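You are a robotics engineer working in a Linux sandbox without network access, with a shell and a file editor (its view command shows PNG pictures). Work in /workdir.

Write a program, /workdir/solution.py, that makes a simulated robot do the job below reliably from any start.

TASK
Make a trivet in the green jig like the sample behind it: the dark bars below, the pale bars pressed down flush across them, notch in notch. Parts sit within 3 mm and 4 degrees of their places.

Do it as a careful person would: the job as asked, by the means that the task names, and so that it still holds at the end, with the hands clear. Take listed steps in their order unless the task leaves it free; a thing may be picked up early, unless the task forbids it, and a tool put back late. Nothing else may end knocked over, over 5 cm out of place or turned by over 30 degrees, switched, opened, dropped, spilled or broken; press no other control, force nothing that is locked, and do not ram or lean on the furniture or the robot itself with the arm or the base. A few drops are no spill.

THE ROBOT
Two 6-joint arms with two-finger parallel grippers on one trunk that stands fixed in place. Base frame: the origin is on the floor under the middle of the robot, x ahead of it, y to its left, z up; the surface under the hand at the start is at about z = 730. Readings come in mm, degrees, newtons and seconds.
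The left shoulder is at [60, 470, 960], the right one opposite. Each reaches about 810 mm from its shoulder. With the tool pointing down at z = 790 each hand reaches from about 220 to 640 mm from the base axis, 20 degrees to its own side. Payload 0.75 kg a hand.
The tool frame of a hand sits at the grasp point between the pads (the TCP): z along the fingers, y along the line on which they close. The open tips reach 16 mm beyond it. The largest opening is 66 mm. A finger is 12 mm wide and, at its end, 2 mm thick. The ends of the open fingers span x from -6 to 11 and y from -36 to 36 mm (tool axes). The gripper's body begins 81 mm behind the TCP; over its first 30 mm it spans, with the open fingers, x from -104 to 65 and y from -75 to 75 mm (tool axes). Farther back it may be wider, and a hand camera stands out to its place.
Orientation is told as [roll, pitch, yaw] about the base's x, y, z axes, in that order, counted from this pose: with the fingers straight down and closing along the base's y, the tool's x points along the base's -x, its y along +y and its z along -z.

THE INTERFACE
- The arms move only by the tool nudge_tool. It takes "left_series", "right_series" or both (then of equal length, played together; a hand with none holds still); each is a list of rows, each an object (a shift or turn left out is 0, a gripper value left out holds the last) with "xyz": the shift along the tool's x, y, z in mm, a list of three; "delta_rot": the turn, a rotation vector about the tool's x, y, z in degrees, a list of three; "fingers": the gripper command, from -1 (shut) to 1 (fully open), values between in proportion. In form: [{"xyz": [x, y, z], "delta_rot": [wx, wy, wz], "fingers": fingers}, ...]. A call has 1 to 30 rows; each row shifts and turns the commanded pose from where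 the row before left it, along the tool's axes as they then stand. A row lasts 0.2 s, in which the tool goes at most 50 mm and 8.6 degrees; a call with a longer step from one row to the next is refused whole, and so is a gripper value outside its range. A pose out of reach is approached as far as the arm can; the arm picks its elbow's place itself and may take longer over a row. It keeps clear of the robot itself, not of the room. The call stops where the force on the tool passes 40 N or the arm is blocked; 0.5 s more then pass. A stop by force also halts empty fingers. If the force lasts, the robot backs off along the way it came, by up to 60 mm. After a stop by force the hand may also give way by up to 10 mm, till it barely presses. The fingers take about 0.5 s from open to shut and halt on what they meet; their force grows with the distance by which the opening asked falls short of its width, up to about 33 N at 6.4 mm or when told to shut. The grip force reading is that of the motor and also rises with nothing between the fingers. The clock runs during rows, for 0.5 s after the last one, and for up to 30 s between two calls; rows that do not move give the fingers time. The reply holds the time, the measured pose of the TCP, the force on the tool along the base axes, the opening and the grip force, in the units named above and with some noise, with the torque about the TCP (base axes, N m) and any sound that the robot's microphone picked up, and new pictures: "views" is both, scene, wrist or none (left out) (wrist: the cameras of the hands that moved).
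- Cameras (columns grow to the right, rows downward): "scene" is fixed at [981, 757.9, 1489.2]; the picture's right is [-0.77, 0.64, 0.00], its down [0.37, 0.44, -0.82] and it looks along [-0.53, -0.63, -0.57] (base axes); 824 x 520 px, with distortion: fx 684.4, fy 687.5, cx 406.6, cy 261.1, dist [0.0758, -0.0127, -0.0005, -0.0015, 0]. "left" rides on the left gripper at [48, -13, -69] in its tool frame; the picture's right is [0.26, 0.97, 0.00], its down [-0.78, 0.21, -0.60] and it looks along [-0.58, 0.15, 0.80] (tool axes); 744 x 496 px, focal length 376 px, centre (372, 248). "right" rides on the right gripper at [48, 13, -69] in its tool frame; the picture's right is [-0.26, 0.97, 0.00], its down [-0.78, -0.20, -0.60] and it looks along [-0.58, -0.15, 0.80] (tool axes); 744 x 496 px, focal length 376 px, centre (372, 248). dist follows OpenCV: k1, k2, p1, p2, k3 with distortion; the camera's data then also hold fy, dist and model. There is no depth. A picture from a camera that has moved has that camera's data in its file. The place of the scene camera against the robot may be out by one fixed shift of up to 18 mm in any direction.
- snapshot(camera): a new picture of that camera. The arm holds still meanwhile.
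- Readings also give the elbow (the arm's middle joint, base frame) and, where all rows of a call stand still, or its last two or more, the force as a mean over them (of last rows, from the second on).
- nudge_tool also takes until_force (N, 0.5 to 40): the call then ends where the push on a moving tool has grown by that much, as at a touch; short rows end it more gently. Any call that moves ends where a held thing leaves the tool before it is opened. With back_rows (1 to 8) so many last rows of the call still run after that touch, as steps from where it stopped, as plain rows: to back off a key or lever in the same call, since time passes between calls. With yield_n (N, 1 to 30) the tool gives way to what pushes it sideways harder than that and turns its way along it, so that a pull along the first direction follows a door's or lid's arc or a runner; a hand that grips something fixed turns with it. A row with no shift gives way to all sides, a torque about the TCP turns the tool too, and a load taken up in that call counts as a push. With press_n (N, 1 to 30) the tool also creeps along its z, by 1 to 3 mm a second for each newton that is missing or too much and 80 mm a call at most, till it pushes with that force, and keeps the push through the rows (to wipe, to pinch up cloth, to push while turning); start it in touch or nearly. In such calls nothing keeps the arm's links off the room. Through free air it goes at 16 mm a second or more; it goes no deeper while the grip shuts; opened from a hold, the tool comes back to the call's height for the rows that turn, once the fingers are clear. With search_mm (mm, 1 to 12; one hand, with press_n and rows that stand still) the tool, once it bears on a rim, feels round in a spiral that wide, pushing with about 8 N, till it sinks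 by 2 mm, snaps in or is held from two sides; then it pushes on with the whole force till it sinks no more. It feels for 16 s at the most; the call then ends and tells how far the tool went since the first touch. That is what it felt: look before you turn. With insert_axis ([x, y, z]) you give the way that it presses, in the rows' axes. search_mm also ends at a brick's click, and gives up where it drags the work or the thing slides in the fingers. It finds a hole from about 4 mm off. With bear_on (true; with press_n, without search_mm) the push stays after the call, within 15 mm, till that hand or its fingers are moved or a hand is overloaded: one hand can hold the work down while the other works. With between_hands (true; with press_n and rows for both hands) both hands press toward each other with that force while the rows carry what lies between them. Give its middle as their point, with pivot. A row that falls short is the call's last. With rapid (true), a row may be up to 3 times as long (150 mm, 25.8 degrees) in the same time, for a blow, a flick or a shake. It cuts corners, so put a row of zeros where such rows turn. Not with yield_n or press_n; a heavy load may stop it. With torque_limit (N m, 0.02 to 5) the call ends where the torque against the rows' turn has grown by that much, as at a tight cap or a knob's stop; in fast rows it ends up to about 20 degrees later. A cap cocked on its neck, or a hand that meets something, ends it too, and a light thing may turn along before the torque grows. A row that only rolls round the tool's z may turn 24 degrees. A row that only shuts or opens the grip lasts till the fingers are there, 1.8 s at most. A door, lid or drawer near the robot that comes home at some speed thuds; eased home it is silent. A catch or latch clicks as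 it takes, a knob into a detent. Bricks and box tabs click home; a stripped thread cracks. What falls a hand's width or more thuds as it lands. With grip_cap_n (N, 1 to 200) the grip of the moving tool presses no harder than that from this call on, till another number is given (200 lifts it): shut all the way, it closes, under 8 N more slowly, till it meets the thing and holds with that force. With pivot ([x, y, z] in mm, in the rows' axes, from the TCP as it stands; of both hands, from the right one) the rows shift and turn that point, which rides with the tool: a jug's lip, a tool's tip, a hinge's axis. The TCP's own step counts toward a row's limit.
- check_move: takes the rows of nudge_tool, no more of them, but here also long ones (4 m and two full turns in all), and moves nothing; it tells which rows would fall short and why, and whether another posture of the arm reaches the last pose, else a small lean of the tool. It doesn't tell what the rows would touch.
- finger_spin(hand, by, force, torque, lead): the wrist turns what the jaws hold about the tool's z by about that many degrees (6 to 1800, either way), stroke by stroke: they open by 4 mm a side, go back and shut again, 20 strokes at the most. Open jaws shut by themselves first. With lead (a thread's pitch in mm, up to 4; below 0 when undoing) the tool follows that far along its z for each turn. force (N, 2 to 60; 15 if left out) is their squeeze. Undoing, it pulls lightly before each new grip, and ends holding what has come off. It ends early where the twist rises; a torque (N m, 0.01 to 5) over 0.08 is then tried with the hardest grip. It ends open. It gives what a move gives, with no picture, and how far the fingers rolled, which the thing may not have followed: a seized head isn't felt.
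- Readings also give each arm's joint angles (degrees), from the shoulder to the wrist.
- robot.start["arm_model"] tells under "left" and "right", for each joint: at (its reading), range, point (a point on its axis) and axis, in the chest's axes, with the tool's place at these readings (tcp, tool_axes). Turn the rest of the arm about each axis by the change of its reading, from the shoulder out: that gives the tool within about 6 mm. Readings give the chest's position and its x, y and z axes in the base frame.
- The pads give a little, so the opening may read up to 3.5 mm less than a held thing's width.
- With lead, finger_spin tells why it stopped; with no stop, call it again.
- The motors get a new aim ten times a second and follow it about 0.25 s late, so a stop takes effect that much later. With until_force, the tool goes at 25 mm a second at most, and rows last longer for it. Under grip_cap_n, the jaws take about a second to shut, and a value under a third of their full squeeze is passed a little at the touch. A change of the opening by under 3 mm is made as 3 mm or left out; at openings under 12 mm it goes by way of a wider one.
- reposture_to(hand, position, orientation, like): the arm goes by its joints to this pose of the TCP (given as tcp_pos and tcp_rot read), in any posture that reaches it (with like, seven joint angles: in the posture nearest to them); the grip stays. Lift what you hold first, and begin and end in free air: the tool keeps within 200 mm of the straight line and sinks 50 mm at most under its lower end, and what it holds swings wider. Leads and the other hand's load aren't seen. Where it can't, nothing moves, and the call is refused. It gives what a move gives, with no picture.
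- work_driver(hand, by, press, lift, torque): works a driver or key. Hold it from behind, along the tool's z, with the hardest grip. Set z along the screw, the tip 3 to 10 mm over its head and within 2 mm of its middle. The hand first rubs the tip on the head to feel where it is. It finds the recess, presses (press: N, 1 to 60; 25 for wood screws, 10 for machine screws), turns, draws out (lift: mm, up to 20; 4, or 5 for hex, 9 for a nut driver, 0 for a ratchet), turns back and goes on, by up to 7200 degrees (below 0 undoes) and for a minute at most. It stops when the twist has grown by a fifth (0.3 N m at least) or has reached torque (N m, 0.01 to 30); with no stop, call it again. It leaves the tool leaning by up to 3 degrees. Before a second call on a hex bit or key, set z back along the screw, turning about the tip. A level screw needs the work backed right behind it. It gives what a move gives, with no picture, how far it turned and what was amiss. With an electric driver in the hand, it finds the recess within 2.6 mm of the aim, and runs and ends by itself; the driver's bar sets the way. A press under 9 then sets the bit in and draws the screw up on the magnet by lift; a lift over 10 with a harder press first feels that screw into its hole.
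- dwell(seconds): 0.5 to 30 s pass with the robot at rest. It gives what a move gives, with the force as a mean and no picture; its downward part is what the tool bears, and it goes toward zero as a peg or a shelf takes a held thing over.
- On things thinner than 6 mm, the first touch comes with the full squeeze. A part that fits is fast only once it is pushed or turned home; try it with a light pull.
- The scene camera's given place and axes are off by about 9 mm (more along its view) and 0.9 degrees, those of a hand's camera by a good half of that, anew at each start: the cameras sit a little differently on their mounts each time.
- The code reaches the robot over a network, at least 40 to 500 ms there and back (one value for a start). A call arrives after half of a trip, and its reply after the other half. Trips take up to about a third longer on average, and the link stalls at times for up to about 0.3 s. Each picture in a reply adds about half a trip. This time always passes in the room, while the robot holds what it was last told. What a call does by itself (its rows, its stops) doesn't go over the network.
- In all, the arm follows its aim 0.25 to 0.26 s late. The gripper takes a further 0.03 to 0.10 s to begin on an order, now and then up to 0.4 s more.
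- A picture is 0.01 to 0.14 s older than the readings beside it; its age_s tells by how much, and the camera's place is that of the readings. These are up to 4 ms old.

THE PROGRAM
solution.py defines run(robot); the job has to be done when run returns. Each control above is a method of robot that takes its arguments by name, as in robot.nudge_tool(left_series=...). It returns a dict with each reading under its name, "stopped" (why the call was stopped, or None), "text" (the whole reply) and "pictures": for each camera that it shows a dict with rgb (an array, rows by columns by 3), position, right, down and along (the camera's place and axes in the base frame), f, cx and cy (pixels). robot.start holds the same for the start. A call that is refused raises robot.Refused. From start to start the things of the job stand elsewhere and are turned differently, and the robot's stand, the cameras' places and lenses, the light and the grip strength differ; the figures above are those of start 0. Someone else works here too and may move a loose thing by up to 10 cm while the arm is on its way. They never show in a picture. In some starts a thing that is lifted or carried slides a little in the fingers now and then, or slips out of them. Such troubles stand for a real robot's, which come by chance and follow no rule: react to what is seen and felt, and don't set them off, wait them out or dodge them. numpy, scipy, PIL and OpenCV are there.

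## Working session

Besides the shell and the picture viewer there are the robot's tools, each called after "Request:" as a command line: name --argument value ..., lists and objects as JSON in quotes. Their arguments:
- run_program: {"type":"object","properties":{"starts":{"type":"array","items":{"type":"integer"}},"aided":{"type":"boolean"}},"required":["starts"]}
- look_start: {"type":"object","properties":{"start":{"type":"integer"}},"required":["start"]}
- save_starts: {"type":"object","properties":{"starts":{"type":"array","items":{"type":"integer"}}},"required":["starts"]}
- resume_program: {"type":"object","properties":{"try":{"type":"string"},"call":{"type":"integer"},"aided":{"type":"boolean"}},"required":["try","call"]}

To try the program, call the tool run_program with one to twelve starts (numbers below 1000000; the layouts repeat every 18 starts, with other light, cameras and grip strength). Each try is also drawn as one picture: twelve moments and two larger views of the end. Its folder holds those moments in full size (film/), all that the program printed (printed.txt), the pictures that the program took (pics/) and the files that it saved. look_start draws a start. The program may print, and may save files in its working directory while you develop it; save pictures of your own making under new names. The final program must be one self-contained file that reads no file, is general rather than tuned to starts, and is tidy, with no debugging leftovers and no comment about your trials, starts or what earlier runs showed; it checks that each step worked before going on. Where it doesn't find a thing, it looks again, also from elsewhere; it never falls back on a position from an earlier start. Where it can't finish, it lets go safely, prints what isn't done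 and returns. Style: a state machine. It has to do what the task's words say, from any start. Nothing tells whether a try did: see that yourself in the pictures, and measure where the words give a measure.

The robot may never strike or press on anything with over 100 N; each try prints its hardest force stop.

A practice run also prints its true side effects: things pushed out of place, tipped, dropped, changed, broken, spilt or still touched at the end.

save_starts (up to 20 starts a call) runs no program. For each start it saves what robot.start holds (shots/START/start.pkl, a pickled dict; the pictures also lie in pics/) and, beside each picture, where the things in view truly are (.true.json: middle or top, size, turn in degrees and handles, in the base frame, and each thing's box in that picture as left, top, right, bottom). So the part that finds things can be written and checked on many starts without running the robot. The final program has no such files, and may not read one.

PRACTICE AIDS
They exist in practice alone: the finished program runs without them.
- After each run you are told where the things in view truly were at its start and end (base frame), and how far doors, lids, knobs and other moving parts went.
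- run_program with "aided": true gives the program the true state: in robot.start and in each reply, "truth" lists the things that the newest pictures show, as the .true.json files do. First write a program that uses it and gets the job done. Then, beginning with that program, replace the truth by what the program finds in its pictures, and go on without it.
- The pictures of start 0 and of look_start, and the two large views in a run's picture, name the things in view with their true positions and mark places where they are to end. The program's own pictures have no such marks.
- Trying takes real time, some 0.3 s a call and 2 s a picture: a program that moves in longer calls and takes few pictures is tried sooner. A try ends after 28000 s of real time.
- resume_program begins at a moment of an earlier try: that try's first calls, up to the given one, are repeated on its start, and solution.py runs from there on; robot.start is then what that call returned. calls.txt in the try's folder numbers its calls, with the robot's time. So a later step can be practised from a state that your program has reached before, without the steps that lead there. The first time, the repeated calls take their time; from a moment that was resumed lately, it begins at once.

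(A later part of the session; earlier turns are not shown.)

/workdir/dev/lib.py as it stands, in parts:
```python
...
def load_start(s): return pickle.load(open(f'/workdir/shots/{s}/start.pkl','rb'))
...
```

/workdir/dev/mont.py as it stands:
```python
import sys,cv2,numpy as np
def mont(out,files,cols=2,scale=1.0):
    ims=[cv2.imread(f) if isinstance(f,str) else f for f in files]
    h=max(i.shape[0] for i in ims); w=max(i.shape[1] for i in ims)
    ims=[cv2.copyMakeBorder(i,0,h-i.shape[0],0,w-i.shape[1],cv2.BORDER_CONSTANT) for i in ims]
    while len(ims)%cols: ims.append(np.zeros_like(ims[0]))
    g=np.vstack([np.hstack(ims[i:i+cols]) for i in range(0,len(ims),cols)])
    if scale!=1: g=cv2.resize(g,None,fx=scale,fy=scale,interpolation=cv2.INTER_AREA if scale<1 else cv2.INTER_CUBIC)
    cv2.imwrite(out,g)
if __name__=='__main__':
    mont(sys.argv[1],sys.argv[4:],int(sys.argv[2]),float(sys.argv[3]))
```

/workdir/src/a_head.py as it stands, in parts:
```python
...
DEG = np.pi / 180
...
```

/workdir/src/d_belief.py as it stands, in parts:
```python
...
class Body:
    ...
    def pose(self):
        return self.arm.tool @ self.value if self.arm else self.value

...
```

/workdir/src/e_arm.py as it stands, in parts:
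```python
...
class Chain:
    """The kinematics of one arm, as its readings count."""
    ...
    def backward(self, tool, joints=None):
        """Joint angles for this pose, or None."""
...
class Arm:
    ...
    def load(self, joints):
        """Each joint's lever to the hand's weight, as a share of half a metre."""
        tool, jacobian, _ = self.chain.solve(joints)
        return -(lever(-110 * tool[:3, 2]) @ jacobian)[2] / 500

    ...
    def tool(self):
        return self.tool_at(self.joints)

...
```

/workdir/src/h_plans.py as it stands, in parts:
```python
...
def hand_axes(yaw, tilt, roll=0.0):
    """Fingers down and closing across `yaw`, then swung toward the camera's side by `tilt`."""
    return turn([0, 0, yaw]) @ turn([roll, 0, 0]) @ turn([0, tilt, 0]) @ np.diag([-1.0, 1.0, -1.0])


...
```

```bash
cd /workdir; cat src/g_search.py src/h_plans.py
```

```text
# ---------------------------------------------------------------- finding things

class Plan:
    """A picture laid onto the table, as cells seen from above."""

    CELL = 2.0
    XS, YS = np.arange(100, 940, CELL), np.arange(-620, 620, CELL)

    def __init__(self, world, view):
        self.view, self.eye = view, inverse(world.cameras[view.camera].pose)
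        self.things = world.things(view.camera)[0]

    def spots(self, height, stride=1):
        cells = np.stack(np.broadcast_arrays(self.XS[::stride, None], self.YS[::stride], TABLE_Z + height), -1)
        points = carry(self.eye, cells)
        return points[..., :2] / np.maximum(points[..., 2:], 1.0)

    def share(self, material, height):
        spots = self.spots(height)
        return likeness(self.view.colours(spots))[..., material] * self.view.shows(spots)

    def open_to_view(self, height):
        """The cells in the picture that no known thing hides, the jig apart."""
        spots = self.spots(height, 2)
        shown = self.view.shows(spots)
        shown[shown] = np.isin(cast_rays(spots[shown], self.things)[0], (TABLE, GREEN, WHITE))
        return cv2.erode(np.kron(shown, np.ones((2, 2))), np.ones((3, 3))).astype(np.float32)

    def place(self, row, column):
        return np.array([self.XS[0], self.YS[0]]) + self.CELL * np.array([row, column])

    def rectangles(self, maps, scorer, step):
        """Turns the maps through half a turn and lists (score, place, yaw, kind) at the scores' peaks."""
        rows, columns = np.nonzero(cv2.blur(maps[0], (5, 5)) > 0.4)
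        found = []
        for yaw in np.arange(0, np.pi, step) if len(rows) else ():
            axes = turn([0, 0, yaw])[:2, :2]
            turned = np.c_[rows, columns] @ axes
            low, high = turned.min(0) - 20, turned.max(0) + 20
            back = np.c_[axes, axes @ low][::-1][:, [1, 0, 2]]
            size = tuple(int(n) for n in (high - low)[::-1])
            warped = [cv2.warpAffine(m, back, size, flags=cv2.INTER_LINEAR | cv2.WARP_INVERSE_MAP) for m in maps]
            for kind, score in scorer(*warped):
                for row, column in np.argwhere((score > 0.3) & (score == cv2.dilate(score, np.ones((7, 7))))):
                    found.append((score[row, column], self.place(*axes @ (low + [row, column])), yaw, kind))
        return sorted(found, key=lambda item: -item[0])

    def mean_over(self, cells, length, width, along=0.0, across=0.0):
        size = [int(extent / self.CELL / 2) * 2 + 1 for extent in (width, length)]
        mean = cv2.blur(cells, size, borderType=cv2.BORDER_CONSTANT)
        return np.roll(mean, (-round(along / self.CELL), -round(across / self.CELL)), (0, 1))

    def plates(self):
        def scorer(green):
            inner = self.mean_over(green, *2 * PLATE_HALF)
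            yield None, inner - 2 * np.maximum(1.6 * self.mean_over(green, *2.53 * PLATE_HALF) - inner, 0)

        return self.rectangles([self.share(GREEN, PLATE_HEIGHT - 3).astype(np.float32)], scorer, 3 * DEG)

    def bars(self, material, lengths, floor=0.0):
        """Strips of the material as long as a bar, with both ends in view and something else around."""
        seen = self.open_to_view(floor + 9)
        share = sum(self.share(material, floor + height) for height in (3, 9, 15)) / 3

        def scorer(wood, seen):
            for length in lengths:
                core = self.mean_over(wood, length - 6, 10)
                tips = np.minimum(*(self.mean_over(wood, 14, 10, sign * (length / 2 - 9)) for sign in (-1, 1)))
                ends = np.maximum(*(self.mean_over(1 - seen + wood, 10, 10, sign * (length / 2 + 9))
                                    for sign in (-1, 1)))
                flanks = sum(self.mean_over(wood, length, 6, 0, sign * 15) for sign in (-1, 1)) / 2
                yield length, core + 0.3 * (tips - 1) - 0.3 * ends - 0.5 * flanks

        return self.rectangles([(share * seen).astype(np.float32), seen], scorer, 2.5 * DEG)

    def lattice(self):
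        """The place where dark and pale wood are most mixed, and how strongly."""
        dark, pale = (self.share(material, BAR_HEIGHT - 3) for material in (DARK, PALE))
        dark, pale = (self.mean_over(a * (1 - b), 40, 40) for a, b in ((dark, pale), (pale, dark)))
        mixed = self.mean_over(self.mean_over(np.sqrt(np.abs(dark * pale)), 150, 150), 80, 80)
        return self.place(*np.unravel_index(mixed.argmax(), mixed.shape)), mixed.max()


def find_jig(world, view):
    """Fits the jig to the likeliest green rectangle, both ways round, and keeps the better fit."""
    belief, fits = world.belief, []
    before = belief.saved()
    for _, place, yaw, _ in Plan(world, view).plates()[:1]:
        for angle in (yaw, yaw + np.pi / 2):
            frame = flat_pose(*place, TABLE_Z + PLATE_HEIGHT, (angle + np.pi / 2) % np.pi - np.pi / 2)
            world.put(world.jig, frame, spread([60, 60, 0], [0, 0, 4]))
            world.absorb([view], [world.jig], [GREEN], 30)
            world.absorb([view], [world.jig])
            fits.append((world.agreement(view, world.jig), belief.saved()))
            belief.restore(before)
    agreement, fitted = max(fits, key=lambda fit: fit[0], default=(0, before))
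    world.jig.known = agreement > 0.55
    belief.restore(fitted if world.jig.known else before)
    return world.jig.known


def find_sample(world, view):
    """Places the sample trivet, whose bars are not to be taken for loose ones."""
    place, strength = Plan(world, view).lattice()
    TRACE.append(('s    124',strength,0,place))
    if strength > max(0.15, world.sample_strength):
        world.sample_strength = strength
        world.put(world.sample, flat_pose(*place, TABLE_Z), np.zeros(6))


def whole_agreement(world, view, bar):
    """Like the agreement, but low unless both ends of the bar are seen where they belong."""
    points, met = world.matches(view, bar)
    ends = [met[sign * points[:, 0] > bar.length / 2 - 4] for sign in (-1, 1)]
    return min([met.sum() / (len(met) + 5)] + [0.3 + end.sum() / (len(end) + 1) for end in ends])


def find_bars(world, view):
    """Looks in the picture for the bars whose place is not known."""
    for material in (DARK, PALE):
        missing = [bar for bar in world.bars if bar.material == material and not bar.known]
        tried = []
        strips = Plan(world, view).bars(material, {bar.length for bar in missing}) if missing else []
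        for score, place, yaw, length in sorted(strips, key=lambda strip: -strip[0] - strip[3] / 1000):
            bar = next((bar for bar in missing if bar.length == length and not bar.known), None)
            taken = any((np.abs(carry(inverse(other.pose), [*place, 0])[:2]) < [other.length / 2, 12]).all()
                        for other in missing if other.known)
            if bar is None or taken or len(tried) > 20 or any(
                    np.linalg.norm(place - other) < 9 and kind == length for other, kind in tried):
                continue
            tried.append((place, length))
            before = world.belief.saved()
            frame = flat_pose(*place, TABLE_Z + BAR_HEIGHT / 2, yaw) @ pose(turn([np.pi * (material == PALE), 0, 0]))
            world.put(bar, frame, spread([4, 4, 0], [0, 0, 2]))
            world.absorb([view], [bar])
            agreement=whole_agreement(world, view, bar)
            TRACE.append((bar.name,score,agreement,bar.pose[:2,3].copy()))
            bar.known = agreement > 0.7
            if not bar.known:
                world.belief.restore(before)
# ---------------------------------------------------------------- choosing poses

def hand_axes(yaw, tilt, roll=0.0):
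    """Fingers down and closing across `yaw`, then swung toward the camera's side by `tilt`."""
    return turn([0, 0, yaw]) @ turn([roll, 0, 0]) @ turn([0, tilt, 0]) @ np.diag([-1.0, 1.0, -1.0])


def vantage(arm, target, heading, distance):
    """Readings at which the hand's camera has a clear, steep view of `target`, facing near `heading`."""
    ray = arm.camera.value[:3, :3] @ [0, -0.15, 1]
    options = []
    for yaw, tilt in itertools.product(np.arange(0, 360, 20) * DEG, (-10 * DEG, 5 * DEG, 20 * DEG)):
        axes = hand_axes(yaw, tilt)
        eye = target - distance * axes @ ray / np.linalg.norm(ray)
        joints = arm.joints_for(pose(axes, eye - axes @ arm.camera.value[:3, 3]))
        if arm.chain.slack(joints) > 6 * DEG:
            options.append((1 - np.cos(yaw - heading) + abs(tilt - 15 * DEG), joints))
    return min(options, key=lambda option: option[0], default=(0, None))[1]


def level_frame(frame):
    """The upright frame at the middle of a bar, with x along the bar."""
    return flat_pose(*frame[:3, 3], np.arctan2(frame[1, 0], frame[0, 0]))


def grip_frame(flip, offset, tilt, depth):
    """The tool in a bar's level frame, with the fingertips' lowest corner `depth` under the bar's top."""
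    axes = hand_axes(flip * np.pi, tilt)
    tip = [offset, 0, BAR_HEIGHT / 2 - depth + 5 * abs(np.sin(tilt))]
    return pose(axes, tip - axes @ FINGERTIP)


def seat(world, material, lane, flip=0):
    """Where a bar ends up in the jig."""
    shift = (lane - 2) * PITCH
    if material == DARK:
        return world.jig.pose @ flat_pose(0, shift, BAR_HEIGHT / 2, flip * np.pi)
    return world.jig.pose @ flat_pose(shift, 0, BAR_HEIGHT / 2, (flip + 0.5) * np.pi) @ pose(turn([np.pi, 0, 0]))
```

```bash
cd /workdir; cat dev/mk dev/py dev/lib.py dev/dbg.py dev/probe_base.py dev/p1.py
```

```text
#!/bin/bash
cd /workdir; cat src/[a-z]_*.py dev/dbg.py dev/probe_base.py "$@" > solution.py
#!/bin/bash
cd /workdir; PYTHONPATH=/workdir/dev:$PYTHONPATH exec python3 "$@"
import glob,pickle,json,sys,time
sys.path.insert(0,'/workdir/dev')
for _f in sorted(glob.glob('/workdir/src/[a-z]_*.py')): exec(compile(open(_f).read(),_f,'exec'),globals())
exec(open('/workdir/dev/dbg.py').read(),globals())
from mont import mont
np.set_printoptions(suppress=True,linewidth=200,precision=2)
JIGS=[(420,-90),(470,-90),(520,60),(470,-40),(420,-140),(470,-140),(470,-40),(470,-40),(420,10),(470,-90),(420,10),(520,-40),(520,-40),(420,10),(470,-40),(470,-40),(520,-40),(520,10)]
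class Fake:
    def __init__(s,start): s.start=start
def load_start(s): return pickle.load(open(f'/workdir/shots/{s}/start.pkl','rb'))
def truth_bars(s):
    t=json.load(open(f'/workdir/shots/{s}/pics/000_scene.true.json'))['things']
    return [th for th in t if 'bar' in th['name']]
ORDER=[2,1,3,0,4,7,6,8,5,9]
def put_truth(w,s,sig=2):
    for i,th in zip(ORDER,truth_bars(s)):
        T=flat_pose(*th['centre'],th['yaw']*DEG)
        if i>=5: T=T@pose(turn([np.pi,0,0]))
        w.put(w.bars[i],T,np.array([sig,sig,0,0,0,sig*DEG]))
def draw(w,view,scale=1):
    im=cv2.resize(view.rgb[:,:,::-1].astype(np.uint8),None,fx=scale,fy=scale,interpolation=cv2.INTER_CUBIC)
    o,c,_=w.outline(view); off,q=o.seek(3)
    uv=(view.pixels(o.points[:,:2]/o.points[:,2:])+0.5)*scale-0.5
    for p,d,c in zip(uv,off,q):
        cv2.circle(im,tuple(int(x) for x in p*16),14,(255,0,255) if c==0 else (0,255,0) if abs(d)<1.3 else (0,0,255),-1,cv2.LINE_AA,4)
    return im
def nm(o): return getattr(o,'name',None) and o.name[0]+o.name[5:8] or getattr(o,'side','jig')
def sup(w,view): return ' '.join(f'{nm(o)}:{a}/{b}' for o,(a,b) in sorted(support(w,view).items(),key=lambda t:nm(t[0])))
TRACE=[]
def colstats(w,v):
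    things,own=w.things(v.camera)
    g=np.stack(np.meshgrid(np.arange(-1,1,2/v.focal),np.arange(-.66,.66,2/v.focal)),-1)
    m,d,i=cast_rays(g.reshape(-1,2),things); m=m.reshape(g.shape[:2]); col=v.colours(g); sh=v.shows(g)
    near=cv2.dilate(np.isin(m,(DARK,PALE)).astype(np.uint8),np.ones((9,9)))>0
    line=''
    for k,n in ((TABLE,'T'),(PALE,'P'),(DARK,'D'),(GREEN,'G'),(WHITE,'W'),(BLACK,'B')):
        mk=(cv2.erode((m==k).astype(np.uint8),np.ones((3,3)))>0)&sh
        if k==TABLE: mk&=near
        c=col[mk]; o=np.argsort(c[:,1]); c=c[o]
        if len(c)>30: line+=' '+n+'|'.join(','.join(map(str,np.median(c[int(len(c)*a):int(len(c)*b)],0).astype(int))) for a,b in ((0,.15),(.4,.6),(.85,1)))+' %.2f'%likeness(c)[:,k].mean()
    return line

def support(w, view, owners=None):
    outline, carriers, _ = w.outline(view, owners)
    offset, quality = outline.seek(3)
    met = (quality > 0) & (np.abs(offset) < 1.3)
    return {owner: (int(met[carriers == owner].sum()), int((carriers == owner).sum())) for owner in set(carriers)}
import pickle
np.set_printoptions(suppress=True,linewidth=200,precision=2)
DRIVES=[]; LOG=[]
class Rec:
    def __init__(s,r): s.r=r; s.start=r.start; s.Refused=r.Refused; LOG.append(('start',{},r.start))
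    def __getattr__(s,n):
        def f(**k):
            rep=getattr(s.r,n)(**k); LOG.append((n,k,rep)); return rep
        return f
NP=[0]
def shot(w,v,tag):
    NP[0]+=1; cv2.imwrite(f'v{NP[0]:03d}_{tag}.jpg',draw(w,v))
def dump(): pickle.dump((LOG,DRIVES),open('log.pkl','wb'))
def look(w,a,tag,owners=None):
    v=w.snap(a.side); T0=a.tool; w.absorb([v],owners); d=twist_between(T0,a.tool)
    print('  look',NP[0]+1,tag,sup(w,v),d[:3].round(1),(d[3:]/DEG).round(2)); shot(w,v,tag); return v
def park(a):
    sg=1 if a.side=='left' else -1
    a.move(pose(hand_axes(-sg*0.3,0),(290,sg*440,960)),opening=66)
def survey(w):
    for a in w.arms.values(): park(a)
    v=w.snap('scene'); find_jig(w,v); find_sample(w,v)
    for a in w.arms.values():
        sg=1 if a.side=='left' else -1
        for n,(dx,dy,h,d) in enumerate([(0,0,-sg*40,380),(0,sg*60,180,280),(60,sg*230,0,340),(-110,sg*200,-sg*90,320)]):
            q=vantage(a,carry(w.jig.pose,[dx,dy,0]),h*DEG,d)
            a.drive(q); v=w.snap(a.side)
            if n==0: w.absorb([v],[a],None,50); w.absorb([v],[w.jig],[GREEN],100)
            w.absorb([v],None,None,40); find_sample(w,v); find_bars(w,v); w.absorb([v])
            print(a.side,n,a.tool[:3,3].round(),sup(w,v),w.jig.pose[:3,3]); shot(w,v,'survey')
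        park(a)
    for b in w.bars: print(b.name,b.known,b.pose[:3,3],w.belief.deviations(b)[:2])
def err(a,goal,pts,h): 
    return (carry(a.tool,pts)-carry(raised(goal,h),pts)).round(1).tolist()
def pick(w,a,b,G):
    goal=lambda: level_frame(b.pose)@G
    a.move(raised(goal(),90),opening=40); look(w,a,'high')
    a.hover(goal(),FINGERTIP,30); print('  e',err(a,goal(),FINGERTIP,30)); look(w,a,'low')
    a.hover(goal(),FINGERTIP,20,opening=30); print('  e',err(a,goal(),FINGERTIP,20))
    for h in (4,0):
        a.hover(goal(),FINGERTIP,h,False,pace=10); print('  e',h,err(a,goal(),FINGERTIP,h))
    look(w,a,'down')
    T=a.tool; a.grip(0); print('  grip',a.opening,LOG[-1][2][a.side+'_finger_force'],twist_between(T,a.tool)[:3])
    H=inverse(a.tool)@b.pose; print('  H',H[:3,3],H[:3,0])
    H[1,3]=0; x=H[:3,0]*[1,0,1]; x/=np.linalg.norm(x); y=np.array([0,np.sign(H[1,1]),0]); H[:3,:3]=np.c_[x,y,np.cross(x,y)]
    w.put(b,H,spread([1.5,0.4,1.5],[1.5,1.5,0.7]),a)
    a.move(raised(a.tool,60)); look(w,a,'held'); print('  H',b.value[:3,3],b.value[:3,0],b.value[:3,1],w.belief.deviations(b)*[1,1,1,57,57,57],a.opening)
def place(w,a,b,lane,flip,sink):
    goal=lambda: seat(w,b.material,lane,flip)@inverse(b.value)
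    P=lambda: b.value[:3,3]
    E=lambda h: err(a,goal(),carry(b.value,b.ends),h)
    a.move(raised(goal(),60)); look(w,a,'over'); print('  e',E(60))
    a.hover(goal(),P(),32); look(w,a,'near'); print('  e',E(32),(a.joints_for(goal())-a.joints)[3:]/DEG)
    h0=13 if b.material==DARK else 23
    a.hover(goal(),P(),h0+3); print('  e',E(h0+3))
    a.hover(goal(),P(),h0+1); look(w,a,'close'); print('  e',E(h0+1),(a.joints_for(goal())-a.joints)[3:]/DEG,b.value[:3,3])
    a.hover(goal(),P(),h0-1); print('  e',E(h0-1))
    for h in sink:
        a.hover(goal(),P(),h,False,pace=8,learn=h>8); print('  e',h,E(0),a.force)
    look(w,a,'seated'); print('  e',E(0),b.value[:3,3])
    a.grip(28)
    w.put(b,seat(w,b.material,lane,flip),spread([.5,.5,3],[1,1,.5])); b.lane=lane
    a.move(raised(a.tool,70),learn=False); a.grip(66); look(w,a,'after'); print('  off',twist_between(seat(w,b.material,lane,flip),b.pose)*[1,1,1,57,57,57])
def choose(w,a,b,lane,tilts):
    best=[]
    for flip,sf,tilt,off in itertools.product((0,1),(0,1),tilts,(0,19,-19)):
        G=grip_frame(flip,off,tilt*DEG,13 if b.material==DARK else 8)
        q=[a.joints_for(raised(level_frame(f)@G,h)) for f in (b.pose,seat(w,b.material,lane,sf)) for h in (0,60)]
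        if min(a.chain.slack(x) for x in q)>4*DEG: best.append((tilts.index(tilt)*10+abs(q[0]-q[2]).sum()+(abs(off)!=19)*3,tilt,off,flip,sf,G))
    return min(best,key=lambda t:t[0],default=None)
def run(robot):
    w=World(Rec(robot))
    try:
        survey(w)
        n=0
        for side,mat in (('left',DARK),('right',PALE)):
            a=w.arms[side]
            for lane in range(5):
                for b in w.bars:
                    if b.material!=mat or b.lane is not None or not b.known or b.length!=LANE_LENGTHS[lane]: continue
                    c=choose(w,a,b,lane,[(0,15,30),(15,0,30)][n%2])
                    if c is None: print('no',b.name,lane); continue
                    n+=1; print(b.name,lane,c[1:5]); pick(w,a,b,c[5]); place(w,a,b,lane,c[4],(6,1,-2) if mat==DARK else (14,8,2,-2,-10,-20)); break
            park(a)
    finally: dump()
```

View /workdir/start0/pics/000_scene.png

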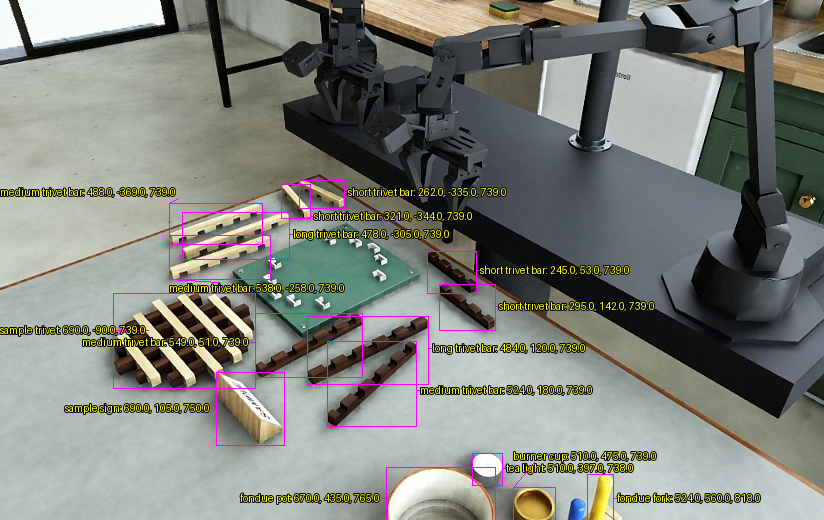

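```bash
cd /workdir; ls runs/004_start8 runs/005_start8 | head -100; cat runs/004_start8/printed.txt | cut -c1-220 | head -120; cat dev/p2.py
```

```text
runs/004_start8:
calls.txt
film
film.png
log.pkl
pics
printed.txt
solution.py
v001_survey.jpg
v002_survey.jpg
v003_survey.jpg
v004_survey.jpg
v005_survey.jpg
v006_survey.jpg
v007_survey.jpg
v008_survey.jpg
v009_high.jpg
v010_low.jpg
v011_down.jpg
v012_held.jpg
v013_over.jpg
v014_near.jpg
v015_close.jpg
v016_seated.jpg
v017_after.jpg
v018_high.jpg
v019_low.jpg
v020_down.jpg
v021_held.jpg
v022_over.jpg
v023_near.jpg
v024_close.jpg
v025_seated.jpg
v026_after.jpg
v027_high.jpg
v028_low.jpg
v029_down.jpg
v030_held.jpg
v031_over.jpg
v032_near.jpg
v033_close.jpg
v034_seated.jpg
v035_after.jpg
v036_high.jpg
v037_low.jpg

runs/005_start8:
calls.txt
film
film.png
log.pkl
pics
printed.txt
r.pkl
solution.py
left 0 [ 317.   41. 1013.] jig:356/381 left:151/179 p124:76/76 p190:73/75 p218:85/87 [414.5    1.02 742.  ]
left 1 [433.  87. 934.] d124:71/80 jig:387/444 left:198/207 p124:32/41 p190:98/102 p218:52/58 [415.88   1.69 742.  ]
left 2 [ 452.  199. 1005.] d190:88/107 d190:108/108 d218:121/122 jig:49/68 left:176/181 [415.85   2.68 742.  ]
left 3 [273. 221. 980.] d124:76/78 d124:59/78 d190:28/28 d190:84/96 d218:53/53 jig:283/302 left:75/189 p124:46/46 [415.9    2.49 742.  ]
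right 0 [ 313.  -39. 1019.] d124:35/66 d190:72/78 d190:41/46 d218:68/70 jig:346/380 p124:6/8 p190:92/97 p190:35/35 p218:92/98 right:160/165 [417.6    4.62 742.  ]
right 1 [428. -73. 932.] d124:10/13 d190:92/117 d190:18/30 d218:55/100 jig:347/443 p124:58/80 p190:73/74 p190:59/61 p218:67/70 right:190/193 [418.24   5.14 742.  ]
right 2 [ 461. -200.  992.] jig:66/71 p190:103/111 p190:70/100 p218:113/116 right:174/177 [420.08   7.22 742.  ]
right 3 [ 286. -206.  981.] d124:4/6 d124:22/46 jig:265/306 p124:96/96 p124:55/68 p190:102/102 p190:12/14 p218:21/25 right:147/192 [420.45   8.   742.  ]
dark 124 mm bar True [238.8  172.99 739.  ] [0.87 0.78]
dark 190 mm bar True [460.74 275.72 739.  ] [0.98 0.84]
dark 218 mm bar True [462.32 210.3  739.  ] [0.93 0.83]
dark 190 mm bar True [526.99 152.47 739.  ] [0.87 0.88]
dark 124 mm bar True [304.35 232.67 739.  ] [0.92 0.85]
pale 124 mm bar True [ 249.53 -102.7   739.  ] [0.83 0.77]
pale 190 mm bar True [ 547.56 -139.51  739.  ] [0.85 0.9 ]
pale 218 mm bar True [ 496.35 -190.69  739.  ] [0.89 0.85]
pale 190 mm bar True [ 450.15 -266.46  739.  ] [0.95 0.84]
pale 124 mm bar True [ 272.67 -252.88  739.  ] [0.93 0.85]
no dark 124 mm bar 0
no dark 124 mm bar 0
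dark 190 mm bar 1 (15, -19, 1, 0)
  look 9 high d124:105/112 d124:42/53 d190:127/131 d190:117/129 d218:136/136 jig:43/62 left:166/166 [-0.9 -0.5  0.3] [ 0.23 -0.16 -0.11]
  e [2.3, -1.6, -0.1]
  look 10 low d124:63/64 d190:61/68 d190:118/179 d218:163/181 jig:2/13 left:151/151 [0.1 0.3 0.9] [ 0.23 -0.15 -0.01]
  e [1.2, -0.2, 0.9]
  e 4 [-0.2, -0.3, 0.4]
  e 0 [-1.1, 0.5, -0.6]
  look 11 down d190:9/9 d190:123/216 d218:111/127 left:144/159 [-0.1  0.1  0.3] [ 0.15 -0.03  0.04]
  grip 13.2 32.8 [ 1.2  -0.3   0.26]
  H [22.7   0.26 18.14] [ 0.97 -0.    0.25]
  look 12 held d124:36/37 d190:88/98 d190:100/113 d218:118/118 jig:18/24 left:79/79 [ 0.3 -0.6  0.3] [ 0.08 -0.07 -0.04]
  H [21.54  0.6  19.36] [0.96 0.01 0.27] [ 0.   -1.    0.01] [0.54 0.12 0.66 0.48 0.48 0.21] 13.2
  look 13 over d190:84/133 jig:48/54 left:93/95 p124:12/28 p190:50/60 p218:55/70 [-0.1 -1.  -0.1] [0.02 0.03 0.06]
  e [[1.0, 1.1, -3.8], [1.0, 1.8, -4.0]]
  look 14 near d190:82/135 jig:62/67 left:93/93 p124:8/25 p190:39/60 p218:27/40 [-0.3  0.  -0.3] [ 0.01 -0.05 -0.02]
  e [[2.3, 0.4, 0.4], [2.3, 0.4, 4.6]] [ 0.57 -0.69  0.  ]
  e [[1.5, -1.5, -2.6], [1.5, -1.1, -0.3]]
  look 15 close d190:75/135 jig:81/85 left:95/95 p124:3/11 p190:8/9 p218:3/3 [-0.2  0.1 -0. ] [-0.01  0.01 -0.01]
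  e [[-1.8, 2.1, -5.2], [-1.8, 2.8, -4.7]] [ 0.2  -0.12 -0.38] [21.06  0.67 19.96]
  e [[-0.9, 1.1, -2.8], [-1.0, 2.0, -1.6]]
  e 6 [[0.3, -0.8, 7.1], [0.3, -0.2, 8.6]] [-6.8 13.1  2.7]
  e 1 [[0.5, -0.5, 4.2], [0.5, -0.3, 5.7]] [-6.7 12.2  3.8]
  e -2 [[1.0, -0.5, -1.1], [1.0, -0.8, 0.4]] [-3.9  8.   3.4]
  look 16 seated d190:14/135 jig:92/100 left:79/95 [ 0.1 -0.1  0.1] [-0.02 -0.02 -0.02]
  e [[1.1, -0.6, -1.0], [1.1, -0.9, 0.7]] [21.11  0.65 19.88]
  look 17 after d190:96/140 jig:198/251 left:203/206 p124:70/110 p190:4/4 p190:44/53 p218:82/98 [ 0.2 -0.2  0.2] [-0.08  0.04 -0.03]
  off [ 0.14 -0.44 -0.04  0.24 -0.11  0.01]
dark 218 mm bar 2 (15, 19, 0, 1)
  look 18 high d124:90/97 d124:50/105 d190:86/88 d218:126/142 jig:102/103 left:181/181 [-0.6 -0.2 -0.2] [ 0.15 -0.06 -0.06]
  e [1.2, -0.9, 3.8]
  look 19 low d124:60/60 d190:104/106 d218:136/193 jig:20/69 left:171/172 [ 0.1  0.1 -0.1] [ 0.08 -0.03 -0.04]
  e [-0.8, 1.4, -0.1]
  e 4 [1.4, -0.6, 0.8]
  e 0 [0.1, -1.0, 0.3]
  look 20 down d190:120/134 d218:111/229 jig:0/49 left:166/166 [0.2 0.5 1.1] [ 0.12 -0.03  0.07]
  grip 13.2 32.7 [ 0.84 -1.61  0.27]
  H [20.92 -1.98 19.75] [-0.96 -0.01 -0.27]
  look 21 held d124:27/30 d124:9/9 d190:86/89 d218:81/131 jig:72/93 left:91/91 [-0.5 -0.4 -0.1] [ 0.03 -0.03 -0.16]
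  H [20.6   0.47 20.07] [-0.96 -0.01 -0.28] [-0.01  1.   -0.  ] [0.54 0.16 0.74 0.47 0.74 0.23] 13.2
  look 22 over d190:41/49 d218:105/142 jig:100/113 left:71/74 p124:14/15 p190:23/36 p218:24/26 [-0.1 -0.1 -0.5] [-0.1  -0.01  0.03]
  e [[0.8, 3.1, -1.5], [0.8, 2.5, -1.9]]
  look 23 near d190:53/62 d218:107/139 jig:92/98 left:65/67 p124:9/10 p190:8/9 p218:5/5 [-0.3  0.1 -0.4] [ 0.03 -0.    0.02]
  e [[1.5, 0.1, 1.5], [1.6, -0.9, -3.9]] [ 0.59 -0.09 -0.58]
  e [[1.1, 0.9, 2.2], [1.1, -0.4, -1.4]]
  look 24 close d190:58/68 d218:103/134 jig:59/63 left:63/75 p124:1/1 [ 0.1 -0.1  0. ] [-0.02 -0.02 -0.01]
  e [[0.7, 0.3, 1.8], [0.7, 0.6, 0.2]] [-0.04 -0.16  0.22] [21.03  0.25 19.35]
  e [[-0.5, -1.3, 1.2], [-0.5, 0.0, -0.4]]
  e 6 [[1.3, -2.3, 7.7], [1.3, -0.6, 5.7]] [-7.5 11.   2.4]
  e 1 [[-0.4, -0.6, 0.9], [-0.4, 0.8, 0.1]] [-4.2  8.1  1.6]
  e -2 [[0.2, -1.2, 0.6], [0.2, 0.2, -0.2]] [-10.   15.2   6.3]
  look 25 seated d190:58/60 d218:35/138 jig:43/55 left:43/78 [-0.1 -0.1  0.1] [-0.02  0.03  0.04]
  e [[0.1, -1.1, 0.9], [0.1, 0.1, -0.1]] [21.08  0.23 19.27]
  look 26 after d124:0/5 d190:72/79 d218:84/147 jig:210/252 left:199/204 p124:56/87 p190:35/43 p218:41/48 [ 0.1 -0.   0.1] [-0.07 -0.01 -0.03]
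  off [ 0.14 -0.3  -0.67  0.36 -0.42  0.07]
dark 190 mm bar 3 (0, 19, 0, 1)
  look 27 high d124:29/39 d124:61/76 d190:123/131 d190:25/32 d218:64/72 jig:267/339 left:168/170 [-0.3 -0.7 -0.2] [0.05 0.01 0.13]
  e [-0.6, -0.1, -0.4]
  look 28 low d124:33/46 d124:34/34 d190:76/156 d218:9/9 jig:244/273 left:173/179 [-0.8  0.3  0.1] [-0.02 -0.16  0.1 ]
  e [-0.3, 0.4, 1.1]
  e 4 [2.1, -2.3, 0.6]
  e 0 [-1.6, 0.4, -3.0]
  look 29 down d124:7/8 d190:65/179 jig:72/119 left:160/178 [-0.  -0.   0.1] [ 0.   -0.03  0.02]
  grip 13.2 33.0 [-0.18  0.3  -0.4 ]
  H [24.47  0.8   8.49] [-1.   -0.    0.01]
  look 30 held d124:22/33 d190:70/104 d218:23/24 jig:158/208 left:89/90 [ 0.2 -0.2 -0.1] [0.03 0.05 0.04]
  H [22.82  0.46  9.49] [-1.   -0.01  0.  ] [-0.01  1.   -0.03] [0.28 0.13 0.74 0.61 0.91 0.17] 13.2
  look 31 over d190:42/104 d190:66/71 d218:75/82 jig:71/76 left:55/67 [-0.  -0.1 -0.2] [-0.   -0.   -0.01]
  e [[2.0, 0.9, -3.8], [2.0, 2.0, -2.7]]
  look 32 near d190:36/104 d190:55/62 d218:76/81 jig:59/66 left:59/61 [ 0.   0.2 -0.2] [0.04 0.02 0.  ]
  e [[0.1, 0.3, 2.6], [0.2, 0.2, -2.0]] [ 0.51 -0.6  -0.38]
  e [[0.3, 0.0, 5.9], [0.3, -1.2, 1.9]]
  look 33 close d190:25/105 d190:41/41 d218:64/84 jig:49/55 left:59/65 [ 0.1 -0.4  0.1] [ 0.01  0.01 -0.01]
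  e [[1.5, -0.5, 1.5], [1.5, -0.0, -0.6]] [ 0.28 -0.61  0.05] [22.62  0.54 10.16]
  e [[-1.8, 1.7, -1.6], [-1.8, 2.1, -2.7]]
  e 6 [[0.8, -1.1, 8.1], [0.8, -1.0, 6.1]] [-8.3  9.5  2.3]
  e 1 [[0.6, -1.3, 5.6], [0.6, -0.8, 3.9]] [-6.4  8.   5.6]
  e -2 [[0.7, -1.4, 5.3], [0.7, -0.9, 3.6]] [-9.7 13.8 10.9]
  look 34 seated d190:14/106 d190:32/32 d218:62/76 jig:49/57 left:44/62 [-0.5 -0.   0.3] [ 0.02 -0.01 -0.04]
  e [[0.2, -1.5, 5.4], [0.2, -0.9, 3.9]] [22.61  0.54 10.17]
  look 35 after d124:15/34 d190:88/143 d190:69/75 d218:80/99 jig:165/204 left:148/169 p124:36/45 [ 0.1 -0.1 -0.4] [0.01 0.06 0.06]
  off [ 0.08 -0.2  -0.77  0.32 -0.26  0.06]
dark 124 mm bar 4 (15, -19, 1, 0)
  look 36 high d124:74/78 d124:50/106 d190:10/10 d190:6/7 d218:11/21 jig:125/129 left:117/178 p124:27/29 [-0.1  0.8 -0.2] [0.14 0.05 0.09]
  e [1.2, 0.5, 2.4]
  look 37 low d124:91/110 d124:70/138 d190:3/3 jig:62/74 left:137/187 [0.  0.2 0.1] [0.06 0.07 0.02]
  e [1.0, -2.9, 0.1]
Traceback (most recent call last):
  File "solution.py", line 1032, in run
    n+=1; print(b.name,lane,c[1:5]); pick(w,a,b,c[5]); place(w,a,b,lane,c[4],(6,1,-2) if mat==DARK else (14,8,2,-2,-10,-20)); break
                                     ~~~~^^^^^^^^^^^^
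  File "solution.py", line 990, in pick
    a.hover(goal(),FINGERTIP,h,False,pace=10); print('  e',h,err(a,goal(),FINGERTIP,h))
    ~~~~~~~^^^^^^^^^^^^^^^^^^^^^^^^^^^^^^^^^^
  File "solution.py", line 636, in hover
    self.drive(joints, still | (np.abs(joints - self.joints) < 0.025 * DEG), **options)
    ~~~~~~~~~~^^^^^^^^^^^^^^^^^^^^^^^^^^^^^^^^^^^^^^^^^^^^^^^^^^^^^^^^^^^^^^^^^^^^^^^^^
def rows_to(a,tools):
    rows=[];last=a.chain.forward(a.aim)
    for t in tools:
        st=inverse(last)@t; rows.append({"xyz": st[:3, 3].tolist(), "delta_rot": (turn_vector(st[:3, :3]) / DEG).tolist()}); last=t
    return rows
def run(robot):
    w=World(Rec(robot)); rng=np.random.default_rng(0); R=[]
    for a in w.arms.values():
        sg=1 if a.side=='left' else -1
        a.move(pose(hand_axes(-sg*0.3,0),(290,sg*440,960)))
    a=w.arms['left']
    first=True
    for yaw,tilt in ((90,0),(90,15),(90,30),(-90,0),(-90,-15),(0,0),(180,0),(70,15),(110,15)):
        a.move(pose(hand_axes(yaw*DEG,tilt*DEG),(340,170,860)),opening=30)
        for z in (750,770,800,850):
            xs=np.arange(330,180,-6)
            rep=w.robot.check_move(left_series=rows_to(a,[pose(hand_axes(yaw*DEG,tilt*DEG),(x,170,z)) for x in xs]))
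            if first: print(rep.keys(),rep['text'][:1500]); first=False
            print(yaw,tilt,z,rep['text'][:160].replace('\n','/'))
    for side,P,yaw,tilt in (('left',(440,60,820),180,15),('right',(470,-90,820),-90,0)):
        a=w.arms[side]; a.move(pose(hand_axes(yaw*DEG,tilt*DEG),P)); q0=a.aim.copy()
        for n,power in ((1,1),(4,2),(8,3)):
            for k in range(16):
                t=q0+rng.uniform(-1,1,6)*np.array([1,2.2,1.6,1.6,1.6,1.6])*DEG
                st=a.joints; pa=a.aim
                sh=1-(1-np.arange(1,n+1)/n)**power
                a.send([pa+x*(t-pa) for x in sh]); e1=a.joints
                a.send([],rest=2)
                R.append((side,n,pa,st,t,e1,a.joints))
        a.move(pose(hand_axes(0,0),(290,440 if side=='left' else -440,960)))
    pickle.dump(R,open('r.pkl','wb')); dump()
```

```bash
cd /workdir; cat > dev/c1.py <<'E'
from lib import *
st=load_start(0); c=Chain(st,'left')
print(c.limits/DEG, c.points, c.axes, c.tool[:3,3])
print([np.linalg.norm(c.points[b]-c.points[a]) for a,b in((1,2),(2,4))], np.linalg.norm(c.tool[:3,3]-c.points[4]))
print({tuple(np.round(load_start(s)['chest position'])) for s in range(18)})
t=time.time()
for i in range(100): c.backward(pose(hand_axes(1,0.3),(400,100,760)))
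print((time.time()-t)*10,'ms')
LOG,DR=pickle.load(open('runs/004_start8/log.pkl','rb'))
for n,k,r in LOG[20:40]:
    if n=='nudge_tool': print(r['text']); print([x for x in r.keys()]); break
E
dev/py dev/c1.py; ls shots | tr '\n' ' '
```

```text
[[-175.  175.]
 [-104.   70.]
 [   2.  178.]
 [-175.  175.]
 [-105.  126.]
 [-175.  175.]] [[  60.   470.   912. ]
 [  60.   470.   960. ]
 [ 169.8  366.6 1226.1]
 [ 314.   230.8 1199. ]
 [ 386.2  162.9 1185.4]
 [ 385.3  163.8 1080.7]] [[ 0.    0.   -1.  ]
 [ 0.69  0.73  0.  ]
 [ 0.69  0.73  0.  ]
 [-0.72  0.68  0.14]
 [ 0.69  0.73  0.  ]
 [ 0.01 -0.01  1.  ]] [384.5 164.6 985.7]
[np.float64(305.87057720545783), np.float64(299.96523131856463)] 199.71447118323704
{(np.float64(0.0), np.float64(0.0), np.float64(960.0))}
0.8678364753723145 ms
clock: 80.3
left_tcp_pos: [288.0, 444.1, 959.5]
left_tcp_rot: [1.2, -1.0, -18.4]
left_contact_force: [3.7, 0.0, -0.1]
left_moment: [0.03, 0.1, -0.04]
left_grip_width: 66.1
left_finger_force: 0.1
left_joint angles: [7.4, -22.0, 0.0, 131.7, -1.1, 69.1, -10.7]
left_elbow: [3.1, 477.1, 1260.1]
right_tcp_pos: [419.6, -64.5, 939.3]
right_tcp_rot: [-3.4, 18.7, 162.7]
right_contact_force: [8.1, 12.8, 0.4]
right_moment: [-0.14, 0.19, -0.08]
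right_grip_width: 66.1
right_finger_force: 0.1
right_joint angles: [54.5, 32.7, 0.0, 67.3, -17.6, 71.4, -104.5]
right_elbow: [183.1, -297.1, 1180.1]
right joints allow a turn about the tool's z of: [280.0, -70.0]
chest position: [-0.0, 0.1, 960.1]
chest axes: [[1.0, 0.0, 0.0], [0.0, 1.0, 0.0], [0.0, 0.0, 1.0]]
['stopped', 'text', 'clock', 'left_tcp_pos', 'left_tcp_rot', 'left_contact_force', 'left_moment', 'left_grip_width', 'left_finger_force', 'left_joint angles', 'left_elbow', 'right_tcp_pos', 'right_tcp_rot', 'right_contact_force', 'right_moment', 'right_grip_width', 'right_finger_force', 'right_joint angles', 'right_elbow', "right joints allow a turn about the tool's z of", 'chest position', 'chest axes', 'pictures']
0 1 10 11 12 13 14 15 16 17 2 3 4 5 6 7 8 9 
```

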